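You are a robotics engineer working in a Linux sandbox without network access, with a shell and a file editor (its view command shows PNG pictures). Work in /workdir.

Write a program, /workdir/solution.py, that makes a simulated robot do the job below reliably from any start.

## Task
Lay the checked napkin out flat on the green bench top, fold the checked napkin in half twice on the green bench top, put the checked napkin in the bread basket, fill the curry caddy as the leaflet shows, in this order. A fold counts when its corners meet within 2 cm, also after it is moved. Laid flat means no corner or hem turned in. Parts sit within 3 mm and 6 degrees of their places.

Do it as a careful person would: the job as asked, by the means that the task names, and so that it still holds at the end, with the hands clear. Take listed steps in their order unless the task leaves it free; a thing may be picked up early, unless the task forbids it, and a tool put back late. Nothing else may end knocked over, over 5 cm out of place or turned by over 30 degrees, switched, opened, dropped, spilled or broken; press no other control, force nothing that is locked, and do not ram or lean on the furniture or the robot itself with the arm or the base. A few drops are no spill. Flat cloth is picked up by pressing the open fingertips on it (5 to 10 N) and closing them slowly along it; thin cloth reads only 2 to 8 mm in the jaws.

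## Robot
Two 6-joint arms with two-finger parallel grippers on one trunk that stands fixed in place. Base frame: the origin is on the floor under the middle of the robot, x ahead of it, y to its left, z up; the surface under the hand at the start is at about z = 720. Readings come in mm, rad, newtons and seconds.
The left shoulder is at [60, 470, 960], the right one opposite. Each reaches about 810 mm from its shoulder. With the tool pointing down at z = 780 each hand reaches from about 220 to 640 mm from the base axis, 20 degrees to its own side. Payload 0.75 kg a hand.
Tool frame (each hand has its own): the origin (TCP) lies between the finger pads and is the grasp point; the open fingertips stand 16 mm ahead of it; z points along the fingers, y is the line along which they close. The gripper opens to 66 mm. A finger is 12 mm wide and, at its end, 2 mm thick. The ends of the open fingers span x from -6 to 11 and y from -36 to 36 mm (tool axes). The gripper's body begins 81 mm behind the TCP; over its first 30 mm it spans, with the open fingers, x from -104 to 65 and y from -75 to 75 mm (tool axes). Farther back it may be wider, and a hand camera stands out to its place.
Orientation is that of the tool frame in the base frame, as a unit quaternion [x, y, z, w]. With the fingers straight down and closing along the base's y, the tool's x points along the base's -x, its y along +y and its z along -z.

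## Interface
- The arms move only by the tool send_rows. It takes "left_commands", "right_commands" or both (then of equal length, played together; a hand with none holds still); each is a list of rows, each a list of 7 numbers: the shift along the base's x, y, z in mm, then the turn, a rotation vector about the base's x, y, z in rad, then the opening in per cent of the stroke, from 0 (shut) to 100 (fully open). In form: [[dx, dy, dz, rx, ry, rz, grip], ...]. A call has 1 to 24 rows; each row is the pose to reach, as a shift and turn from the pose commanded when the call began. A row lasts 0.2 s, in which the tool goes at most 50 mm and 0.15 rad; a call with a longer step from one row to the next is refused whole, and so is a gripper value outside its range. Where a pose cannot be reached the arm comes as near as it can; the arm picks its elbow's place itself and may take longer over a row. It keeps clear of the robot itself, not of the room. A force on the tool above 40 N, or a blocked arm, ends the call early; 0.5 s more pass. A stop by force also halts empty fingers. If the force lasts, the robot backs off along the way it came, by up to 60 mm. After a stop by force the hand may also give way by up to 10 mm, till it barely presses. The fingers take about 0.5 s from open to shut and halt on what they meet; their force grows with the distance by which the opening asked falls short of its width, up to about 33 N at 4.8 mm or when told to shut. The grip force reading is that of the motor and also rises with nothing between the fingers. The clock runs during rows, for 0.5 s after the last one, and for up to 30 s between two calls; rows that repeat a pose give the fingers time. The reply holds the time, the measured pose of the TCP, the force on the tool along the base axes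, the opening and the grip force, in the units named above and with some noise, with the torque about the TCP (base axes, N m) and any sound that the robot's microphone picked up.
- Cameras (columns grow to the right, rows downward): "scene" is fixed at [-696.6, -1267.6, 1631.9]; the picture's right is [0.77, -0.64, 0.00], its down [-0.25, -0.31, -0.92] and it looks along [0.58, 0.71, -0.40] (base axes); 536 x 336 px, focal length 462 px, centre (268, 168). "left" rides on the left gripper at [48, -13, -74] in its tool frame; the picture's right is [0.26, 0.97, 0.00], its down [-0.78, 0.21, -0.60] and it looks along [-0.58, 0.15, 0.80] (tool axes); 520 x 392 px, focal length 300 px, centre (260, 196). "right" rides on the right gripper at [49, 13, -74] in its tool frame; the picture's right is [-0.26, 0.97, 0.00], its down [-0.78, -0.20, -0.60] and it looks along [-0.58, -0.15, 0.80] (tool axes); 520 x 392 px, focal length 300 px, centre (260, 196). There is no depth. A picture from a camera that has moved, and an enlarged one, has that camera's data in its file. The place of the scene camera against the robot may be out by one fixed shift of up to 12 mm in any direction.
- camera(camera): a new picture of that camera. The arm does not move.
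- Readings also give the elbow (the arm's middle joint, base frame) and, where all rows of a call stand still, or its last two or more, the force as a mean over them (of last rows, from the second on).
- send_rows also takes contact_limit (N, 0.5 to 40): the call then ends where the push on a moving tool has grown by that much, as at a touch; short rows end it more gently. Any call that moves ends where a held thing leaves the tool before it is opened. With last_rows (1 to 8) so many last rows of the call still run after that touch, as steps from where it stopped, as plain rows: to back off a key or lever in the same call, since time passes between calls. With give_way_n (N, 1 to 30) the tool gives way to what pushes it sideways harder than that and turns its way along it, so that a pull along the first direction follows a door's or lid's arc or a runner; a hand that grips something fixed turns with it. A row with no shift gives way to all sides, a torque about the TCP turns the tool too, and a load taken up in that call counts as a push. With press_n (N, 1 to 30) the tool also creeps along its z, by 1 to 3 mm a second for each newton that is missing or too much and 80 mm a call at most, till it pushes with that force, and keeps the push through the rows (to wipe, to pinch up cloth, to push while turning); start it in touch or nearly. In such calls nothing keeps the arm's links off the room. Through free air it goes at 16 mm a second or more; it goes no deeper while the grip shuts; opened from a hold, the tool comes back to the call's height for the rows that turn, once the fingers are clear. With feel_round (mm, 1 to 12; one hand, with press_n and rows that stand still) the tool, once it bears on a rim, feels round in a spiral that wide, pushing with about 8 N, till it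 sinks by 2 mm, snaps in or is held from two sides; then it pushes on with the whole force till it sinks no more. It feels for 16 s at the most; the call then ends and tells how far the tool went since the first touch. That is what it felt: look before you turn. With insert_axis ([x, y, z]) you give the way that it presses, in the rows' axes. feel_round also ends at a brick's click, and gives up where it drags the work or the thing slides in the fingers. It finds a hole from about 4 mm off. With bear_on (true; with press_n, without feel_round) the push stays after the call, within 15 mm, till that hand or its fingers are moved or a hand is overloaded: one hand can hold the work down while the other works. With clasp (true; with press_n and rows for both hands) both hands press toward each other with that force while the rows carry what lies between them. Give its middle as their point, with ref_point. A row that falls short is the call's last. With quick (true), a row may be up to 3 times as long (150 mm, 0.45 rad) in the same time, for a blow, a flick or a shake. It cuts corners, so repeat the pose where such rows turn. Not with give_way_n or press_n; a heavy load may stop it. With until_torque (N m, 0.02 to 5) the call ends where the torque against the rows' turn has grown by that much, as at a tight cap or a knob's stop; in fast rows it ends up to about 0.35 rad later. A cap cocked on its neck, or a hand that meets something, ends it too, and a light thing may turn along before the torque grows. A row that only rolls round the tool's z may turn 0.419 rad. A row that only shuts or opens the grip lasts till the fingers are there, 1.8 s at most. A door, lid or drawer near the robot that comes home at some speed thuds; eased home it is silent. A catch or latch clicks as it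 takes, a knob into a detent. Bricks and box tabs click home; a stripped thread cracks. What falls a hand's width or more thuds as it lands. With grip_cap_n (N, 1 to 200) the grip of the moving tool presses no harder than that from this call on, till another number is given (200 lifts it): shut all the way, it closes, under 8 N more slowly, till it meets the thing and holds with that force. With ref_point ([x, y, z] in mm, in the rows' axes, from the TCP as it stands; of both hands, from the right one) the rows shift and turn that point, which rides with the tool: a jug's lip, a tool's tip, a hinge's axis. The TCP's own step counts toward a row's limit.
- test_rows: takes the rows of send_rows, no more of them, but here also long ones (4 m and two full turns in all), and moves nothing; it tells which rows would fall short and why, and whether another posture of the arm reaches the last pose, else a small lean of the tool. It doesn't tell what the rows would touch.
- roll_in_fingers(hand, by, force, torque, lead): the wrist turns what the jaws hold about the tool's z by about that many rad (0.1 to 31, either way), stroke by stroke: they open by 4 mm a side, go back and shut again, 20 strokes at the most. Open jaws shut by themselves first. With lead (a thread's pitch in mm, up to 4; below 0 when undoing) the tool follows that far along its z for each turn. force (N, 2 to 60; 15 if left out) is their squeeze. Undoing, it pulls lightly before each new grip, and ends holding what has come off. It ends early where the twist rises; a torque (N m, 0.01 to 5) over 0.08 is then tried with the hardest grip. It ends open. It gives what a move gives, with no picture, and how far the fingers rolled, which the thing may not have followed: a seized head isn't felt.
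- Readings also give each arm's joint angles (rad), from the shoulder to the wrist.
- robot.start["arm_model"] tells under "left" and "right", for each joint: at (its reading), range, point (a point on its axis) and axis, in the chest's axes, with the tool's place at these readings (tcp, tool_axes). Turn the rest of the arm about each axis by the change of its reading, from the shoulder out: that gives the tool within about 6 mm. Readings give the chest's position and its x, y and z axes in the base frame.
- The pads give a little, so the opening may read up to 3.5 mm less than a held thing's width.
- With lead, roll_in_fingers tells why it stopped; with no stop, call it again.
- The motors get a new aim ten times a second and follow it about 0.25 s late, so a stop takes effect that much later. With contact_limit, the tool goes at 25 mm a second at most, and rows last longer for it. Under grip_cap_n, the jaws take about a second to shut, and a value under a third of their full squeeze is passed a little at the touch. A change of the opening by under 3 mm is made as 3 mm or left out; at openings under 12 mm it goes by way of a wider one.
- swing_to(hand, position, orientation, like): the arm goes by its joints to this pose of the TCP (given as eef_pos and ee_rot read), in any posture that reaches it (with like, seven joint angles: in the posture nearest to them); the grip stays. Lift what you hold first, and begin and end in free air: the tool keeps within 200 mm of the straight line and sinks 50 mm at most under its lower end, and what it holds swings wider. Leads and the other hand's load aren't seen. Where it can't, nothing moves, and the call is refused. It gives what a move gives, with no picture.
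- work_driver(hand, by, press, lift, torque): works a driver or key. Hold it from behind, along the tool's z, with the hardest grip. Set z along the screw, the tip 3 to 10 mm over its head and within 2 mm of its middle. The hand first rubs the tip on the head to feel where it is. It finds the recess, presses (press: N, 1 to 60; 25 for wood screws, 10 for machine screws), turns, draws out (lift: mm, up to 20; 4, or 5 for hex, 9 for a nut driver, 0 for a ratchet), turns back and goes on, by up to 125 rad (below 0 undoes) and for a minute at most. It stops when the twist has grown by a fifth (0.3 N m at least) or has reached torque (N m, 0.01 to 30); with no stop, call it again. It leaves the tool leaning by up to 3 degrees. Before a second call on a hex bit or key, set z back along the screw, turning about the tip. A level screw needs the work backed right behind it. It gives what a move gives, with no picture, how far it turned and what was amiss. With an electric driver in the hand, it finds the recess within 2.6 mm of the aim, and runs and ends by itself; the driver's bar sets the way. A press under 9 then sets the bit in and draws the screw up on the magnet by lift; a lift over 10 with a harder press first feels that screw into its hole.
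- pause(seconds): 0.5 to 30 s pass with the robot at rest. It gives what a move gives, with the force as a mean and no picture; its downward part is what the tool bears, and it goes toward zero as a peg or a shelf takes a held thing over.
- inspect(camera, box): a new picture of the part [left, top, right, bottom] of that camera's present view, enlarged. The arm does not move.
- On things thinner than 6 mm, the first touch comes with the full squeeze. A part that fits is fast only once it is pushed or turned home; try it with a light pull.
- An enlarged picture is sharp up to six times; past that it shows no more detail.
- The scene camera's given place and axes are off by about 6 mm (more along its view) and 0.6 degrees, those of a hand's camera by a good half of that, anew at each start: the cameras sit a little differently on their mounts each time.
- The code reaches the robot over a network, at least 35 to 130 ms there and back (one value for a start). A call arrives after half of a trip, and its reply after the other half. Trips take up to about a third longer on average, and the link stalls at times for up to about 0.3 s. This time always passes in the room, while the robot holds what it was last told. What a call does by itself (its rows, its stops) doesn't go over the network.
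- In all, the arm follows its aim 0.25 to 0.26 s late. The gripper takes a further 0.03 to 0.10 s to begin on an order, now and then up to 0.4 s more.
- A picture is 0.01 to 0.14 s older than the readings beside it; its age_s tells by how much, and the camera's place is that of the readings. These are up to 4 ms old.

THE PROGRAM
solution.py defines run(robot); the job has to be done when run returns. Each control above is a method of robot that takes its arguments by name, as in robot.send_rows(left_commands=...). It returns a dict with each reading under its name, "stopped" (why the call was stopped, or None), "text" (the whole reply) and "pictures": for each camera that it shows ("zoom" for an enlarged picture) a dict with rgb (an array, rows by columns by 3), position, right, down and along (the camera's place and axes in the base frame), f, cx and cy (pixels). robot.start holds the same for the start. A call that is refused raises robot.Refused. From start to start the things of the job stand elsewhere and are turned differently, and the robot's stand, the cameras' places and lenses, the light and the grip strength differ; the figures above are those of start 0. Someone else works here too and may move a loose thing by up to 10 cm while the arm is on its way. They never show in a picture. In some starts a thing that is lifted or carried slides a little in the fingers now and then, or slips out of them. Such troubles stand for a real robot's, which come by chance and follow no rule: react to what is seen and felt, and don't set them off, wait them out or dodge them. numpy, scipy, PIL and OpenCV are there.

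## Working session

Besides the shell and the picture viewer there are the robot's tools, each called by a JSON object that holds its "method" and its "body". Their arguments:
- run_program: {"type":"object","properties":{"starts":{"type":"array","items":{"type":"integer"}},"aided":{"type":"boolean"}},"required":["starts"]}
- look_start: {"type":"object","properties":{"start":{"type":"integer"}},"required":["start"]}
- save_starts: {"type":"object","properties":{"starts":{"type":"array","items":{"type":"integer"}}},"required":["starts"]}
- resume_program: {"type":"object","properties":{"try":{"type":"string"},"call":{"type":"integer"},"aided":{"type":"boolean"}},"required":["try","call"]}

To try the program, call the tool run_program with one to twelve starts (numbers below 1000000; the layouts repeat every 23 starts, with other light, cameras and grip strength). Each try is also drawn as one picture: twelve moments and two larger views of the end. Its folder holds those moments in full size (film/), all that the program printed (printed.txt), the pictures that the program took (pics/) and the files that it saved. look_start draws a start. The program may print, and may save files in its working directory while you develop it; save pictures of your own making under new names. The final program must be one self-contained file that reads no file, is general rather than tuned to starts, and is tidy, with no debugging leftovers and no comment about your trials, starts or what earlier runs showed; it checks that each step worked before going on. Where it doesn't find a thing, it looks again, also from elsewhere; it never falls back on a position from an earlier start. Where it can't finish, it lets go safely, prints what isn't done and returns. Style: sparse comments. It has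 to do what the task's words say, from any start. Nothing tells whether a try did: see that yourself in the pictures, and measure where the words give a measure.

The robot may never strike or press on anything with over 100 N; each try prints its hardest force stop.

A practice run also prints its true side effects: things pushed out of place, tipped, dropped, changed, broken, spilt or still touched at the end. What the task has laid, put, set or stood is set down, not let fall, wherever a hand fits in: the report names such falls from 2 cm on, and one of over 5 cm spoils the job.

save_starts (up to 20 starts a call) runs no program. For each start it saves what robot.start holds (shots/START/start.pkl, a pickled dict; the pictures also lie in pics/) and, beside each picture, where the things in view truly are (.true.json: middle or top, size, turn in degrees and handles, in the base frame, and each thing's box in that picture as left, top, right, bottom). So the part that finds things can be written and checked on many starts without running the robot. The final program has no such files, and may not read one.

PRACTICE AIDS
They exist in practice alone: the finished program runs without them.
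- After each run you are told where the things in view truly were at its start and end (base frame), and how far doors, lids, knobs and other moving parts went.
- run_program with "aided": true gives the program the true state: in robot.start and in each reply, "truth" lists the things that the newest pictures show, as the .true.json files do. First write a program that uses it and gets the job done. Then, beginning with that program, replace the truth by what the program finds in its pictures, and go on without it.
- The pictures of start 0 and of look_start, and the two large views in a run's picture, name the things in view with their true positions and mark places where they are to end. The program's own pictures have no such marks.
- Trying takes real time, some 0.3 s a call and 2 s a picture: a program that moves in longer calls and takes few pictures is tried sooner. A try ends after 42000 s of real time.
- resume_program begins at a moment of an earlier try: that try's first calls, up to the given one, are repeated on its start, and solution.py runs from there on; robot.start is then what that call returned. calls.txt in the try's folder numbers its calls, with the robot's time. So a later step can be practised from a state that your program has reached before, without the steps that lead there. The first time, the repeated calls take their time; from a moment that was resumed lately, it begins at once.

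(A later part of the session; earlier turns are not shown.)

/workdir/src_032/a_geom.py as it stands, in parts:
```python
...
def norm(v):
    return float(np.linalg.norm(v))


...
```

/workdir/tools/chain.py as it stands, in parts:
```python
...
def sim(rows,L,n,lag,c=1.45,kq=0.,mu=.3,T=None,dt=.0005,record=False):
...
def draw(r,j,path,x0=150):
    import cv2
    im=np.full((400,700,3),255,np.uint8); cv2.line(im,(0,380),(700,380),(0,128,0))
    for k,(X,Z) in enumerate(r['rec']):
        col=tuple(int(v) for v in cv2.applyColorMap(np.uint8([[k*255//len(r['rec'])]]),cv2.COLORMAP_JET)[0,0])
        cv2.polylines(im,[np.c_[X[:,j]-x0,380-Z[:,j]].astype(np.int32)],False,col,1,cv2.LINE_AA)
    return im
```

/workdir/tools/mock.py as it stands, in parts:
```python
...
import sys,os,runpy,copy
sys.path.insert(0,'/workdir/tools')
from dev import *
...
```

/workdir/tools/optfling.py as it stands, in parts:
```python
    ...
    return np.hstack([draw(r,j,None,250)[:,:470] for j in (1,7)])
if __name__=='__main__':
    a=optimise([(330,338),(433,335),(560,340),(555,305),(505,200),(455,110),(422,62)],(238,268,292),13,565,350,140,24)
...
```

View /workdir/view/a.png

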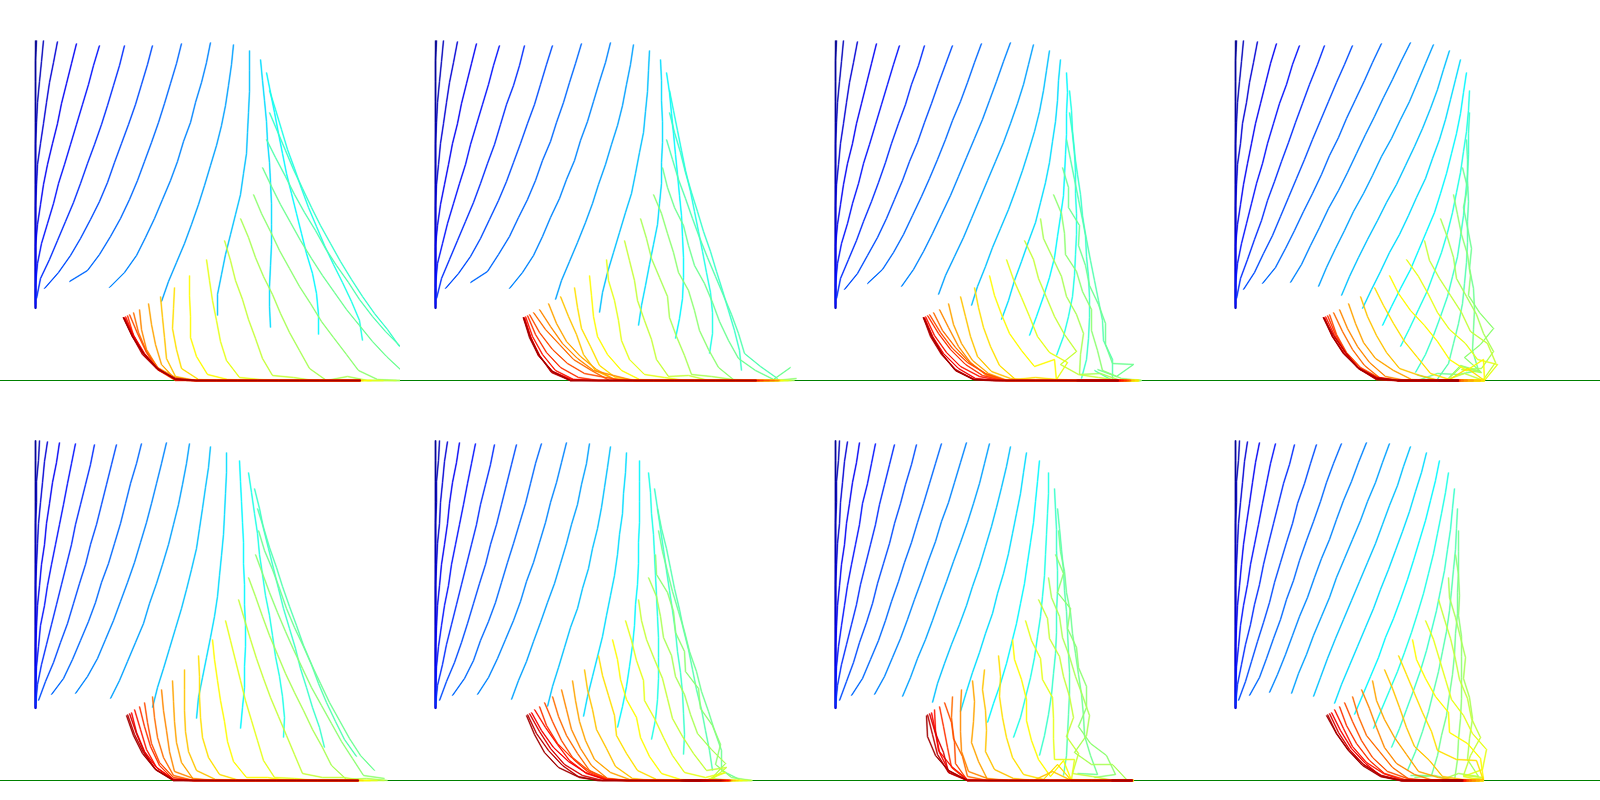

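```bash
cd /workdir && cat > tools/optfling2.py <<'E'
import sys,time,itertools; sys.path.insert(0,'/workdir/tools')
from chain import *
import cv2
np.set_printoptions(precision=2,suppress=True,linewidth=200)
def evaluate(C,Ls,n,ks,record=False):
    V=np.array([(L,lag,k) for L in Ls for lag,k in ((.075,ks[0]),(.125,ks[0]),(.1,ks[1]),(.075,ks[2]),(.125,ks[2]))]); B=len(C)
    r=sim(np.repeat(C,len(V),0),np.tile(V[:,0],B),n,np.tile(V[:,1],B),c=.3,kq=np.tile(V[:,2],B),record=record,dt=.001)
    g=lambda k:np.nan_to_num(r[k],nan=-1).reshape(B,-1)
    f,f3=g('first'),g('first3')
    s=np.minimum(np.minimum(f,f3),1.0)-np.maximum(f-1.7,0)-g('back')/15+np.minimum(g('worst'),0)/60
    return s.min(1)+.6*s.mean(1),r
def optimise(init,Ls,n,xmin,xmax,zmax,vmax,ks,gens=22,B=80):
    rng=np.random.default_rng(1); m=np.array(init,float); sd=np.full(m.shape,22.); sd[-1]=0
    for g in range(gens):
        C=m+sd*rng.normal(size=(B,*m.shape)); C[0]=m; C[...,0]=np.clip(C[...,0],xmin,xmax); C[...,1]=np.minimum(C[...,1],zmax)
        s,r=evaluate(C,Ls,n,ks); step=np.linalg.norm(np.diff(C,axis=1),axis=2)
        s-=np.maximum(step-vmax,0).sum(1)/30+np.maximum(Ls[-1]+20-C[:,0,1],0)/10+(np.diff(C[:,-3:,0],axis=1).clip(0)).sum(1)/30+np.maximum(55-C[:,:-1,1],0).sum(1)/10
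        top=C[np.argsort(-s)[:10]]; m=top.mean(0); sd=.6*sd+.4*top.std(0)*1.15
    m=m.round(); s,r=evaluate(m[None],Ls,n,ks,True); print(m.astype(int).tolist(),s); [print(k,r[k]) for k in ('first','first3','worst','far','back')]
    return np.hstack([draw(r,j,None,300)[:,:400] for j in (2,7,12,14)])
if __name__=='__main__':
    k=int(sys.argv[1]); out=[]
    if k==0:
        out.append(optimise([(335,340),(453,330),(578,345),(578,335),(545,280),(490,170),(440,80),(400,62)],(240,268,292),13,320,578,350,135,(5,8,12)))
        out.append(optimise([(578,320),(530,310),(460,260),(420,150),(400,62)],(240,268,292),13,320,578,350,135,(5,8,12)))
    else:
        out.append(optimise([(385,197),(514,203),(528,185),(500,130),(460,65),(430,56)],(125,145,160),7,370,528,215,130,(2.5,4,8),B=120))
        out.append(optimise([(528,185),(490,175),(450,110),(430,56)],(125,145,160),7,370,528,215,130,(2.5,4,8),B=120))
        P=np.array([[(370+d,z) for d,z in ((15,197),(144,203),(158,148),(118,65),(60,56))]],float); s,r=evaluate(P,(125,145,160),7,(2.5,4,8)); print('old',s,r['first'],r['back'])
    cv2.imwrite(f'/tmp/o{k}.png',np.vstack(out))
E
(OMP_NUM_THREADS=1 python3 tools/optfling2.py 0 > /tmp/o0.txt &  OMP_NUM_THREADS=1 python3 tools/optfling2.py 1 > /tmp/o1.txt; wait); cat /tmp/o0.txt /tmp/o1.txt; python3 -c "
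import cv2,numpy as np
cv2.imwrite('/workdir/view/a.png',np.vstack([cv2.imread('/tmp/o0.png'),cv2.imread('/tmp/o1.png')[150:400],cv2.imread('/tmp/o1.png')[550:]]))"
```

```text
[[390, 337], [458, 304], [577, 289], [577, 349], [516, 284], [533, 150], [410, 114], [400, 62]] [-0.09]
first [0.89 0.5  0.72 0.89 0.53 0.83 0.7  0.75 0.81 0.61 0.62 0.59 0.6  0.57 0.29]
first3 [0.68 0.39 0.56 0.69 0.43 0.74 0.57 0.63 0.69 0.51 0.71 0.56 0.59 0.58 0.33]
worst [ -8.88 -29.33  -7.17  -1.24  -9.96  -9.64 -17.62  -3.46  -2.49 -11.35 -12.74 -12.82 -10.99 -14.53 -22.08]
far [667.18 632.08 634.6  635.07 609.11 672.94 638.14 639.01 637.65 611.7  677.52 642.9  646.68 649.8  621.59]
back [1.48 2.09 0.28 0.   5.7  0.   6.86 0.   0.   0.51 0.   5.84 3.69 0.   2.02]
[[576, 340], [577, 321], [537, 214], [459, 135], [400, 62]] [-3.48]
first [ 0.09  0.27  0.19  0.09  0.25 -0.01  0.03  0.   -0.01  0.03 -0.01 -0.01 -0.01 -0.01 -0.01]
first3 [ 0.15  0.2   0.18  0.14  0.18  0.01  0.06  0.03  0.01  0.06 -0.01  0.   -0.   -0.01  0.  ]
worst [-18.78 -37.07 -37.39 -33.46 -31.84 -38.25 -46.95 -42.67 -28.69 -43.47 -42.41 -47.42 -49.68 -40.25 -50.37]
far [584.71 576.58 577.64 583.28 576.58 619.16 599.48 601.21 620.35 600.32 634.87 626.64 619.86 630.28 622.21]
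back [ 1.03 18.46 20.27 18.46 18.46 20.61 20.61 20.61 20.62 20.69 22.46 22.46 22.46 22.46 22.46]
[[401, 189], [528, 173], [521, 186], [509, 58], [441, 88], [430, 56]] [0.45]
first [0.57 0.45 0.52 0.65 0.4  0.74 0.48 0.55 0.67 0.38 0.91 0.52 0.66 0.74 0.33]
first3 [0.58 0.32 0.44 0.56 0.3  0.73 0.45 0.54 0.61 0.35 0.83 0.5  0.58 0.58 0.29]
worst [-10.07  -7.97  -5.57  -4.81  -0.63  -7.53  -3.59  -0.19  -4.06   1.89   0.24  -2.05   1.18  -2.6   -6.46]
far [602.52 562.76 575.31 579.67 548.15 612.15 570.19 582.35 588.25 561.23 618.08 584.38 594.94 598.74 564.87]
back [0.   0.   0.   0.   0.   0.   0.   0.   0.83 0.   0.   0.   0.   0.   0.  ]
[[527, 192], [528, 208], [481, 92], [430, 56]] [-1.43]
first [0.54 0.23 0.4  0.49 0.21 0.14 0.29 0.25 0.13 0.27 0.01 0.1  0.05 0.01 0.1 ]
first3 [0.36 0.18 0.27 0.34 0.19 0.2  0.21 0.22 0.19 0.2  0.08 0.12 0.1  0.08 0.12]
worst [-12.6  -22.35 -15.97  -8.49 -17.61  -6.15 -26.71 -23.84  -2.27 -22.83  -4.02 -12.89 -12.26  -1.42  -7.98]
far [527.9  527.53 527.68 527.89 527.53 534.86 527.5  530.32 538.55 527.5  562.8  543.54 548.67 563.36 545.6 ]
back [ 0.7  14.79  5.13  0.   11.61  0.   12.99 12.2   0.   10.81  0.51 10.07  0.28  0.    5.48]
old [-2.35] [ 0.48  0.55  0.59  0.61  0.57  0.67  0.46  0.53  0.4   0.23  0.92  0.47  0.45 -0.14  0.03] [ 0.    0.    0.    0.    0.    0.    0.    0.    0.   20.71  0.    0.    0.   22.85 22.85]
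```

View /workdir/view/a.png

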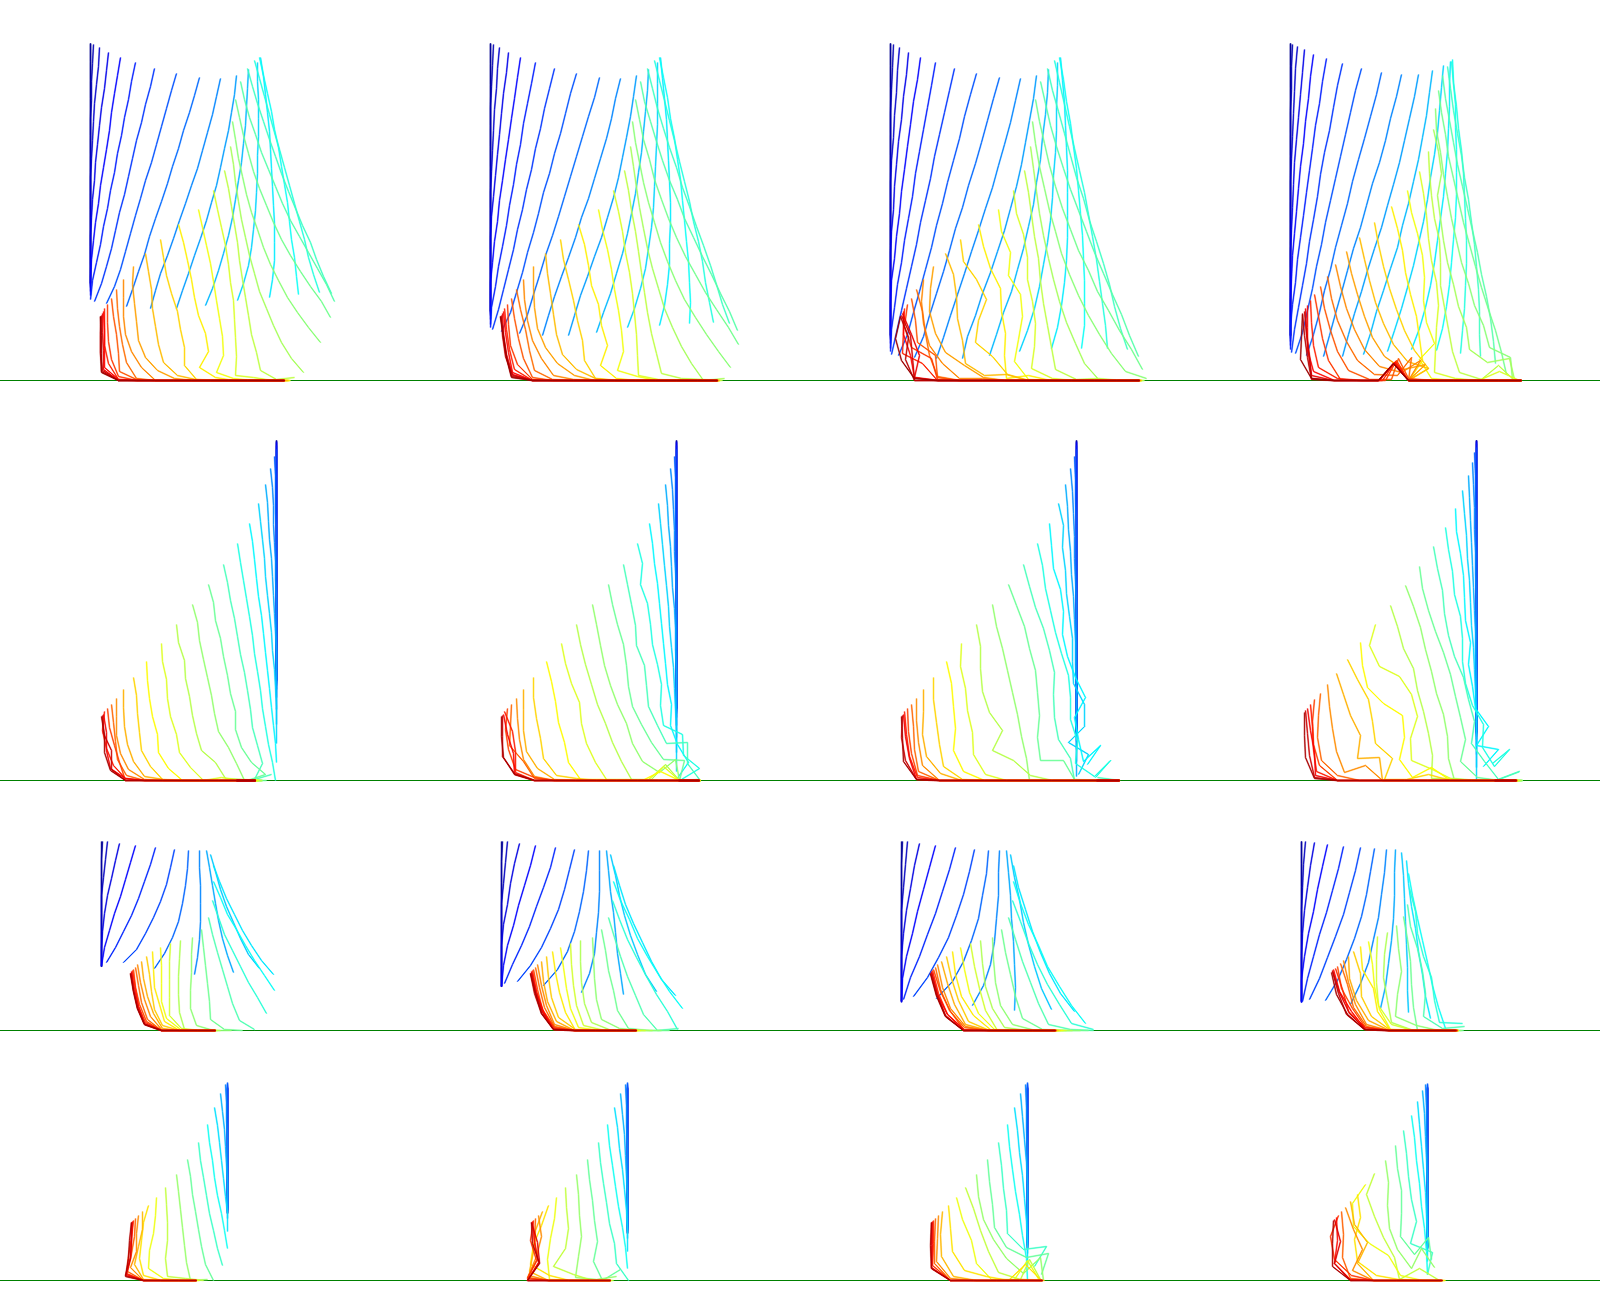

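```bash
cd /workdir && cat > /tmp/c.py <<'E'
import sys; sys.path.insert(0,'/workdir/tools')
from optfling2 import *
def slow(P,k):
    t=np.arange(0,(len(P)-1)*k+.99)/k; return np.c_[np.interp(t,np.arange(len(P)),P[:,0]),np.interp(t,np.arange(len(P)),P[:,1])]
for P in (((25,335),(125,312),(242,300),(242,348),(187,285),(170,160),(95,105),(65,62)),((30,335),(125,320),(242,310),(242,348),(200,285),(175,165),(110,90),(70,62)),((0,340),(118,330),(243,325),(243,345),(205,285),(175,165),(110,90),(70,62)),((60,335),(125,320),(242,310),(242,348),(195,290),(175,165),(110,90),(70,62))):
    P=np.array(P,float)+(335,0); s,r=evaluate(P[None],(240,268,292),13,(5,8,12)); print(s,r['first'],r['back'].round(),sep='\n  ')
for P in (((31,190),(158,177),(151,187),(135,75),(75,68),(60,56)),((31,190),(158,180),(152,180),(128,75),(80,60),(60,56)),((31,195),(158,185),(155,185),(125,85),(60,56))):
    P=np.array(P,float)+(370,0); s,r=evaluate(P[None],(125,145,160),7,(2.5,4,8)); print(s,r['first'],r['back'].round(),sep='\n  ')
E
python3 /tmp/c.py
```

```text
[-1.6]
  [0.72 0.46 0.72 0.72 0.52 0.77 0.62 0.7  0.82 0.61 0.75 0.66 0.62 0.57 0.32]
  [10. 18.  4.  0.  7.  0. 15.  0.  0.  3.  5. 10.  3.  0. 11.]
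[-2.44]
  [0.69 0.33 0.49 0.75 0.42 0.73 0.56 0.73 0.66 0.55 0.68 0.58 0.52 0.52 0.27]
  [18. 18.  5.  0.  0.  5. 13.  3.  0.  0.  3. 10.  6.  5. 22.]
[-2.58]
  [0.72 0.38 0.57 0.74 0.47 0.76 0.62 0.69 0.7  0.51 0.71 0.61 0.54 0.46 0.23]
  [ 8. 18.  4.  0.  2.  1.  9.  4.  0.  0.  0.  8.  2.  1. 24.]
[-2.33]
  [0.65 0.46 0.5  0.75 0.44 0.68 0.55 0.71 0.73 0.54 0.61 0.55 0.55 0.61 0.33]
  [18. 22.  6.  0. 18.  6. 21.  1.  0. 21.  6. 11.  8.  2. 22.]
[-0.95]
  [0.61 0.34 0.5  0.51 0.35 0.66 0.47 0.47 0.68 0.39 0.81 0.48 0.64 0.7  0.34]
  [ 0. 14.  0.  0.  1.  0.  0.  0.  0.  0.  0.  0.  0.  0.  0.]
[-0.47]
  [0.58 0.47 0.55 0.64 0.37 0.63 0.5  0.58 0.61 0.43 0.83 0.51 0.61 0.7  0.33]
  [4. 8. 0. 0. 0. 0. 0. 0. 0. 0. 0. 0. 0. 0. 0.]
[-1.19]
  [0.6  0.38 0.55 0.64 0.36 0.51 0.48 0.49 0.58 0.43 0.65 0.49 0.54 0.65 0.34]
  [11. 16.  0.  0.  3.  9.  7.  0.  0.  0.  1.  0.  0.  0.  0.]
```

```bash
cd /workdir && wc -l src/*.py exp/trace.py && cat src/h_napkin.py
```

```text
  132 src/a_geom.py
  370 src/b_view.py
  219 src/c_rig.py
  148 src/core0.py
  120 src/d_bench.py
  137 src/e_cloth.py
  224 src/f_parts.py
   79 src/g_basket.py
  403 src/h_napkin.py
   28 src/z_main.py
  107 exp/trace.py
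 1967 total


# ---------------------------------------------------------------- holding the napkin

# how much cloth stands in the jaws on each side of a pinch
RIDGE = 21.0
WIDE, NARROW = 270.0, 100.0
LEANS = sorted(np.arange(-0.3, 0.56, 0.05), key=abs)
# a row each: how far the hands are short of their goal, their height and their tilt
SPREAD_FLING = ((0, 340, 0), (118, 330, -0.25), (243, 345, -0.4), (243, 280, -0.35), (218, 145, -0.1), (128, 78, 0.2), (88, 62, 0.4))
FOLD_FLING = ((15, 197, -0.15), (144, 203, -0.3), (158, 148, -0.3), (118, 65, -0.25), (60, 56, -0.25))


class Slipped(Exception):
    pass


def side_by_side(middle, facing, gap, toe=0.0):
    return {h: (middle - SIDE[h] * perp(heading(facing)) * gap / 2, facing + SIDE[h] * toe) for h in HANDS}


def between(left, right):
    """The middle, facing and gap of a pair of points."""
    return (left + right) / 2, angle(-perp(left - right)), norm(left - right)


def handy(h, tip, r, spare=0.0):
    """Whether a pose is in reach without turning the wrist over, with the hand's body off the bench."""
    return (can_reach(h, tip, r, spare) and abs(joints_at(h, tip, r)[3]) < 1.6
            and hand_balls(h, tip, r)[:9, 2].min() > BENCH + 42)


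class Hold:
    """One hand or both, set to pinch at their spots (xy, facing) and from then on moved as one.

    The jaws close along `facing`. Tilt swings the tips that way, lean swings them toward the other hand,
    and a hand that is `turned` has its camera on the inner side."""

    def __init__(self, rig, spots, turned=()):
        self.rig, self.spots, self.turned = rig, spots, turned
        self.hands = list(spots)
        self.floor = {h: 0.0 for h in spots}
        self.leans = self.leans_for(spots)
        first, last = spots[self.hands[0]], spots[self.hands[-1]]
        self.middle, self.facing, self.gap = between(first[0], last[0]) if len(spots) == 2 else (*first, 0.0)

    def pose(self, h, xy, facing, height, lean, tilt=0.0):
        inward = SIDE[h] * math.pi / 2
        r = rz(facing) @ ry(-tilt) @ tool(inward + math.pi * (h in self.turned), lean, inward)
        return above(xy, height + self.floor[h] + 7 * abs(math.sin(lean))), r

    def leans_for(self, spots):
        """The least leans at which the hands reach these spots and stay clear of each other."""
        def fits(h, lean):
            return all(handy(h, *self.pose(h, *spots[h], z, lean), 0.05) for z in (0, 70))

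        leans = {h: next((a for a in LEANS if fits(h, a)), None) for h in spots}
        if None in leans.values():
            return None
        while len(spots) == 2 and hands_apart(*[self.pose(h, *spots[h], 0, leans[h]) for h in HANDS]) < 20:
            free = [h for h in HANDS if leans[h] < 0.53 - 0.1 * (h in self.turned) and fits(h, leans[h] + 0.05)]
            if not free:
                return None
            leans[min(free, key=leans.get)] += 0.05
        return leans

    def poses(self, middle, height, facing=0.0, tilt=0.0, toe=0.0):
        """The hands' poses at a stop, tilted or leant otherwise where they would not reach it."""
        changes = sorted(itertools.product(np.arange(-0.8, 0.81, 0.05), np.arange(0, 0.6, 0.1)),
                         key=lambda c: abs(c[0] - tilt) + 2 * c[1])
        spots, out = side_by_side(middle, facing, self.gap, toe), {}
        for h, lean in self.leans.items():
            poses = (self.pose(h, *spots[h], height, lean + more, a) for a, more in [(tilt, 0)] + changes)
            out[h] = next((p for p in poses if handy(h, *p, 0.03)), self.pose(h, *spots[h], height, lean))
        return out

    def check(self):
        if min(self.rig.opening(h) for h in self.hands) < 0.7:
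            raise Slipped

    def carry(self, *stops, **options):
        """Goes through stops of (middle, height, facing, tilt, toe)."""
        poses = [self.poses(*stop) for stop in stops]
        self.middle, _, self.facing = (*stops[-1], 0.0)[:3]
        arrived = self.rig.move({h: [p[h] for p in poses] for h in self.hands}, **options)
        self.check()
        return arrived

    def span(self):
        return norm(self.rig.pose("left")[0] - self.rig.pose("right")[0])

    def stretch(self, stop, most):
        """Draws the hands apart till the cloth between them is taut."""
        self.gap += 8
        self.carry(stop)
        if self.span() > self.gap - 6 and self.gap < most:
            self.gap = most
            self.carry(stop, step=5, contact_limit=5)
        self.gap = self.span() - 4

    def approach(self, cloth=None, opening=PINCH):
        """Brings the fingertips down to their spots; on a flat cloth they aim by its checks."""
        rig, spots = self.rig, dict(self.spots)

        def at(h, height, apart=0.0):
            xy, facing = spots[h]
            return (*self.pose(h, xy + unit(xy - self.middle) * apart, facing, height, self.leans[h]), opening)

        ready = {h: at(h, 110, 45) if can_reach(h, *at(h, 110, 45)[:2]) else at(h, 90) for h in spots}
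        if not rig.swing(ready):
            rig.home()
            rig.swing(ready)
        rig.move({h: [at(h, 60), at(h, 35)] for h in spots})
        if cloth:
            spots = {h: (xy + cloth.weave_shift(rig.look(h), xy, facing), facing) for h, (xy, facing) in spots.items()}
            rig.move({h: [at(h, 26)] for h in spots})
        rig.move({h: [at(h, z) for z in (17, 8, 4)] for h in spots})

    def pinch(self, cloth=None, press=12, toward=0, rows=4):
        """Presses the fingertips on the cloth, closes them slowly and lifts it a little.

        With toward = 1 or -1 the finger on that side stays where it is and the other one comes to it."""
        rig = self.rig
        self.approach(cloth)
        rig.press(self.hands, press)
        closing = {h: [[*(heading(facing) * toward * (PINCH - w) / 2), 0, 0, 0, 0, w * 100 / STROKE]
                       for w in (*np.linspace(PINCH, 14, rows + 1)[1:], 0)] for h, (_, facing) in self.spots.items()}
        if not rig.send(closing, grip_cap_n=200):
            rig.set_grip({h: 0 for h in self.hands}, press_n=press, **DOWN)
        for h in self.hands:
            self.floor[h] = np.clip(rig.pose(h)[0][2] - self.pose(h, *self.spots[h], 1, self.leans[h])[0][2], -7, 7)
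        self.middle = self.middle + heading(self.facing) * toward * PINCH / 2
        rig.lift(self.hands, 42)
        self.check()

    def fling(self, end, facing, way, path):
        """Swings the hanging cloth out and comes down while it trails, so that its free end cannot fold under."""
        stops = [(end - way * heading(facing) * d, z, facing, way * tilt) for d, z, tilt in path]
        self.carry(stops[0], step=24)
        self.rig.robot.pause(seconds=1.5)
        self.check()
        poses = [self.poses(*stop) for stop in stops[1:]]
        self.rig.follow({h: [(*p[h], 0) for p in poses] for h in self.hands}, quick=True)
        self.check()

    def lay_edge(self, end, way):
        """Sets down the hem that the hands draw along `way`, and opens them on it, which lays the ridge out."""
        rig, ahead = self.rig, vec(way, 0)
        self.carry(*[(end - ahead * d, z, 0, way * tilt) for d, z, tilt in ((55, 30, 0.6), (25, 13, 0.54), (0, 4, 0))], step=18)
        rig.press(self.hands, 6)
        steps = ((7, 14), (14.5, 26), (22, 38), (30, 48), (34.5, 48), (39, 48))
        rig.send({h: [[way * d, 0, 0, 0, 0, 0, w * 100 / STROKE] for d, w in steps] for h in self.hands}, press_n=6, **DOWN)
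        rig.lift(self.hands, 95)

    def topple(self):
        """Opens the jaws a little and tips the ridge over ahead as they leave."""
        self.rig.set_grip({h: 22 for h in self.hands})
        away = self.poses(self.middle + 12 * heading(self.facing), 36, self.facing, -0.3), self.poses(self.middle, 105, self.facing)
        self.rig.move({h: [p[h] for p in away] for h in self.hands}, step=22)

    def slide(self, *pairs):
        """Presses the shut fingertips on the cloth and draws them to each pair of points in turn."""
        rig = self.rig
        self.approach(opening=0)
        rig.press(self.hands, 8)
        heights = {h: rig.pose(h)[0][2] for h in HANDS}
        stops = [side_by_side(*between(*pair)) for pair in pairs]
        poses = [{h: self.pose(h, *stop[h], 0, self.leans[h]) for h in HANDS} for stop in stops]
        rig.move({h: [(np.r_[p[h][0][:2], heights[h]], p[h][1]) for p in poses] for h in HANDS}, step=10, turn=0.06, press_n=8, **DOWN)
        rig.lift(HANDS, 95)


# ---------------------------------------------------------------- the napkin's part of the job

class Napkin:
    def __init__(self, rig, bench, parts, basket):
        self.rig, self.bench, self.parts, self.basket = rig, bench, parts, basket
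        self.work = bench.work
        self.chance = np.random.default_rng(0)
        self.laid_toward = 0

    def look(self, xy=None):
        """Sees the napkin from above, from more than one place if a finger hides part of it."""
        rig, bench = self.rig, self.bench
        xy = self.work if xy is None else xy
        rig.rise(HANDS, 100)
        rig.part()
        views, cloth = [], None
        for shift in ((0, 0), (0, 200), (0, -150), (-120, 0)):
            aim = xy + shift if cloth is None or not cloth.found else cloth.middle + 0.6 * (cloth.hidden - cloth.middle)
            goals = {"left": viewpoint("left", aim, 560, (1.6, 1.3), 0.85), "right": HOME["right"]}
            if not rig.swing(goals):
                rig.swing(goals, quick=False)
            whole = rig.look("left")
            bench.note(whole)
            views += [rig.look("left", [70, 65, 410, 321]), whole]
            cloth = Cloth(views, bench)
            if cloth.found and cloth.hidden is None:
                break
        if not cloth.found:
            raise Failed("the napkin was not found")
        bench.cloth = cloth
        return cloth

    def drop(self):
        """Lowers whatever cloth the hands still hold and lets it go."""
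        rig = self.rig
        holding = [h for h in HANDS if rig.grip[h] < 10 and rig.opening(h) > 0.7]
        if holding:
            poses = {h: rig.pose(h) for h in HANDS}
            rig.move({h: [(above(p, 12 if h in holding else max(p[2] - BENCH - 400, 60)), r)]
                      for h, (p, r) in poses.items() if rig.grip[h] < 10}, step=30)
        rig.set_grip({h: max(rig.grip[h], 45) for h in HANDS})

    # ------------------------------------------------------------ making room

    def in_the_way(self, cloth):
        parts = self.bench.parts
        return [k for k in LOOSE if k in parts and (self.bench.to_work(parts[k]) < 65 or cloth.distance(parts[k]) < 45)]

    def pull(self, cloth, goal):
        """Draws the napkin along the bench by its middle."""
        xy = GRID.reshape(-1, 2)[np.argmax(np.minimum(cloth.depth, 50) - 0.1 * np.linalg.norm(GRID - goal, axis=2))]
        goal = xy + goal - cloth.middle
        h = "left" if xy[1] + goal[1] > 0 else "right"
        hold = Hold(self.rig, {h: (xy, bearing(h, xy) - SIDE[h] * math.pi / 2)})
        if not hold.leans:
            raise Failed("the napkin is out of reach")
        try:
            hold.pinch()
            hold.carry((goal, 35, hold.facing), step=25)
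        except Slipped:
            pass
        self.drop()

    def make_room(self, cloth):
        """Clears the work place of pots and lids, first drawing the napkin off any that it touches or hides."""
        parts = self.bench.parts
        for turn in range(5):
            missing = [k for k in LOOSE if k not in parts]
            touching = [parts[k] for k in LOOSE if k in parts and cloth.distance(parts[k]) < 33]
            if (missing or touching) and turn < 2:
                away = unit(cloth.middle - np.mean(touching, 0)) if touching else vec(0.4, -0.9)
                self.pull(cloth, np.clip(cloth.middle + 90 * away, self.work - 60, self.work + 60))
            elif self.in_the_way(cloth):
                self.rig.home(["right"])
                for key in self.in_the_way(cloth):
                    self.parts.move_aside(key)
            else:
                break
            cloth = self.look()
        return cloth

    # ------------------------------------------------------------ laying it flat

    def has_headroom(self, hold):
        return all(self.bench.headroom(h, *hold.pose(h, *spot, 0, hold.leans[h])) > 8 for h, spot in hold.spots.items())

    def hem_hold(self, cloth, whim):
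        """A hold to lift the napkin by, far apart on one hem with little cloth outside it, and that hem's side."""
        edge, inward, flat, hem = cloth.holds()
        spot = edge + HEM_INSET * inward
        i, j = [k.ravel() for k in np.indices((len(edge),) * 2)]
        line = spot[i] - spot[j]
        gap = np.linalg.norm(line, axis=1)
        keep = (gap > 115) & (gap < 330) & (line[:, 1] > -0.4 * gap)
        i, j, gap, ahead = i[keep], j[keep], gap[keep], line[keep, ::-1] * vec(1, -1) / gap[keep, None]
        square = [(inward[k] * ahead).sum(1) for k in (i, j)]
        keep = (square[0] * square[1] > 0) & (np.minimum(abs(square[0]), abs(square[1])) > 0.45)
        i, j, gap, ahead, out = i[keep], j[keep], gap[keep], ahead[keep], -np.sign(square[0][keep])
        points = cloth.points[::1 + len(cloth.points) // 250]
        outside = ((points @ ahead.T - (spot[i] * ahead).sum(1)) * out > HEM_INSET + 6).mean(0)
        worth = (0.3 + hem + 0.2 * flat) * np.exp(whim * np.cos(np.arctan2(*inward.T) + self.chance.uniform(0, 7)))
        score = gap ** 1.5 * np.sqrt(worth[i] * worth[j] * abs(square[0] * square[1])[keep]) * (1 - 3 * outside)
        score *= 1 - 0.35 * (ahead[:, 0] * out * self.laid_toward > 0.7)
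        failed = set()
        for k in np.argsort(-score):
            spots = {h: (spot[n], angle(-inward[n] * out[k])) for h, n in zip(HANDS, (i[k], j[k]))}
            tried = [("left", i[k], out[k]), ("right", j[k], out[k]), (i[k] // 3, j[k] // 3)]
            if score[k] < 0 or len(failed) > 400:
                break
            if failed.intersection(tried):
                continue
            alone = [t for t in tried[:2] if not Hold(self.rig, {t[0]: spots[t[0]]}).leans]
            hold = None if alone else Hold(self.rig, spots)
            if hold and hold.leans and self.has_headroom(hold):
                return hold, out[k]
            failed.update(alone or tried[2:])
        return None

    def swing_out(self, hold, end, way):
        """Lifts the napkin by its pinched hem, lets it hang taut and swings it down to trail behind the hands."""
        hang = vec(np.clip(end[0], 330, 420), end[1])
        hold.carry(*[(hold.middle + (hang - hold.middle) * t, z, hold.facing * (1 - t))
                     for t, z in ((0.12, 85), (0.35, 150), (0.7, 240), (0.9, 300), (1, 335))], step=36)
        hold.stretch((hang, 335), 330)
        hold.leans = hold.leans_for(side_by_side(end + vec(42, 0) if way > 0 else hang, 0.0, hold.gap)) or hold.leans
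        hold.fling(end, 0.0, way, SPREAD_FLING)

    def spread(self, hold, way):
        """Lays the napkin down by a hem, drawing it ahead (way 1) or toward the robot."""
        end = vec(max(self.work[0] + 96, 500) if way > 0 else self.work[0] - 90, self.work[1])
        self.swing_out(hold, end, way)
        hold.lay_edge(end, way)
        self.laid_toward = way

    def unfold(self, cloth, turn):
        if self.in_the_way(cloth):
            cloth = self.make_room(cloth)
        plan = self.hem_hold(cloth, min(0.08 * turn, 0.5))
        if plan:
            plan[0].pinch()
            self.spread(*plan)
        else:
            self.pull(cloth, self.work)

    # ------------------------------------------------------------ folding

    def near_corners(self, hem, facing):
        """The corners of the hem on the bench as the holding hands see them, each with its gap; None if one is not seen."""
        ahead, found = heading(facing), []
        for h, (xy, _) in side_by_side(hem, facing, NAPKIN).items():
            cloth = Cloth([self.rig.look(h)], self.bench)
            found.append(cloth.found and cloth.corner(xy, np.array([ahead, SIDE[h] * perp(ahead)])))
        return found if all(found) else None

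    def lay_lower_half(self, hold):
        """Draws the free half of the napkin onto the bench. Returns its hem's middle and facing if it lies flat."""
        hem = vec(max(self.bench.front + 28, 278), self.work[1])
        self.swing_out(hold, vec(505, hem[1]), 1)
        hold.carry((hem + (255, 0), 55, 0, 0.3), (hem + (215, 0), 90), (hem + (180, 0), 108, 0, -0.25, 0.38), step=20)
        corners = self.near_corners(hem, 0.0)
        if corners and max(gap for _, gap in corners) < CORNER_GAP:
            hem, facing, length = between(*[xy for xy, _ in corners])
            if abs(length - NAPKIN) < 14:
                return hem, facing
        return None

    def lay_upper_half(self, hold, hem, facing):
        """Brings the held hem back over the other one. Returns the latter's middle and facing if they will meet."""
        ahead = heading(facing)
        hold.carry(*[(hem + d * ahead, z, facing, tilt) for d, z, tilt in
                     ((135, 72, -0.45), (96, 32, -0.55), (75, 15, -0.55), (52, 8, -0.5))], step=18)
        corners = self.near_corners(hem, facing)
        if corners:
            tips = [self.rig.pose(h)[0][:2] for h in HANDS]
            short = [(tip - xy) @ ahead for tip, (xy, _) in zip(tips, corners)]
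            if max(abs(d - HEM_INSET - RIDGE) for d in short) < 14:
                return between(*[tip - d * ahead for tip, d in zip(tips, short)])[:2]
        return None

    def smooth(self, hem, facing, slack):
        """Draws the slack out of the upper half, holding it near the fold, and slides both halves to their place."""
        def points(hem, facing, near, more=0.0):
            far, near = [hem + rz(facing)[:2, :2] @ p for p in ((148, 80), (near, 0))]
            return far + more * unit(far - near), near - more * unit(far - near)

        hold = Hold(self.rig, side_by_side(*between(*points(hem, facing, 55))), ["left"])
        if not hold.leans:
            return
        goal = HALF_PLACE[:2] - NAPKIN / 4 * heading(HALF_PLACE[2])
        hold.slide(points(hem + slack * 0.6 * heading(facing), facing, 55 - slack, 8), points(goal, HALF_PLACE[2], 55 - slack, 8))

    def first_fold(self, cloth):
        """Lifts the napkin by its near hem, draws the other half onto the bench and lays this half back over it."""
        facing = wrap(cloth.turn(), math.pi / 2)
        corners = sorted(cloth.corners(), key=lambda c: c @ heading(facing))
        hold = Hold(self.rig, side_by_side(np.mean(corners[:2], 0) + HEM_INSET * heading(facing), facing, WIDE))
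        hold.pinch(cloth)
        for _ in range(5):
            hem = self.lay_lower_half(hold)
            hem = hem and self.lay_upper_half(hold, *hem)
            if hem:
                hold.topple()
                self.smooth(*hem, 2 * RIDGE)
                return
        self.spread(hold, -1)

    def second_fold(self, cloth):
        """Lifts the middle line, so that the halves hang together, and lays them down with their fold toward the basket."""
        start, facing = cloth.corners().mean(0), wrap(cloth.turn(), math.pi)
        hold = Hold(self.rig, side_by_side(start, facing, NARROW), ["left"])
        hold.pinch(cloth, press=14, rows=6)
        end, turn = QUARTER_PLACE[:2], QUARTER_PLACE[2]
        hold.carry((start, 110, facing), (start, 180, facing), step=24)
        hold.carry(*[(start + (end - start) * t, 190, facing + (turn - facing) * t) for t in (0.25, 0.5, 0.75)], step=24, turn=0.09)
        hold.fling(end, turn, 1, FOLD_FLING)
        hold.carry(*[(end - heading(turn) * d, z, turn, tilt) for d, z, tilt in ((45, 42, -0.3), (20, 26, -0.35), (0, 12, -0.4))], step=20)
        hold.topple()

    def stow(self, cloth):
        """Takes the folded napkin by its second fold and draws it over the rim into the basket."""
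        facing = QUARTER_PLACE[2] + wrap(cloth.turn() - QUARTER_PLACE[2], math.pi / 2)
        ahead, middle = heading(facing), cloth.corners().mean(0)
        hold = Hold(self.rig, {"right": (middle + ahead * (cloth.reach(middle, ahead) - 16), facing)})
        centre, turn = self.bench.basket[:2], wrap(self.bench.basket[2], math.pi / 2) - math.pi / 2
        hold.pinch(toward=-1, rows=6)
        ahead = heading(turn)
        gate = centre - 190 * ahead
        hold.carry(((hold.middle + gate) / 2, 45, angle(gate - hold.middle), 0.3), step=16)
        hold.carry(*[(centre + d * ahead, z, turn, tilt) for d, z, tilt in
                     ((-190, 52, 0.3), (-130, 72, 0.3), (-60, 68, 0.3), (0, 46, 0.3), (28, 24, 0.2), (44, 12, 0))], step=16)
        self.rig.move({"right": [(*hold.poses(centre + d * ahead, z, turn)["right"], 36) for d, z in ((56, 12), (56, 105))]}, step=14)
```

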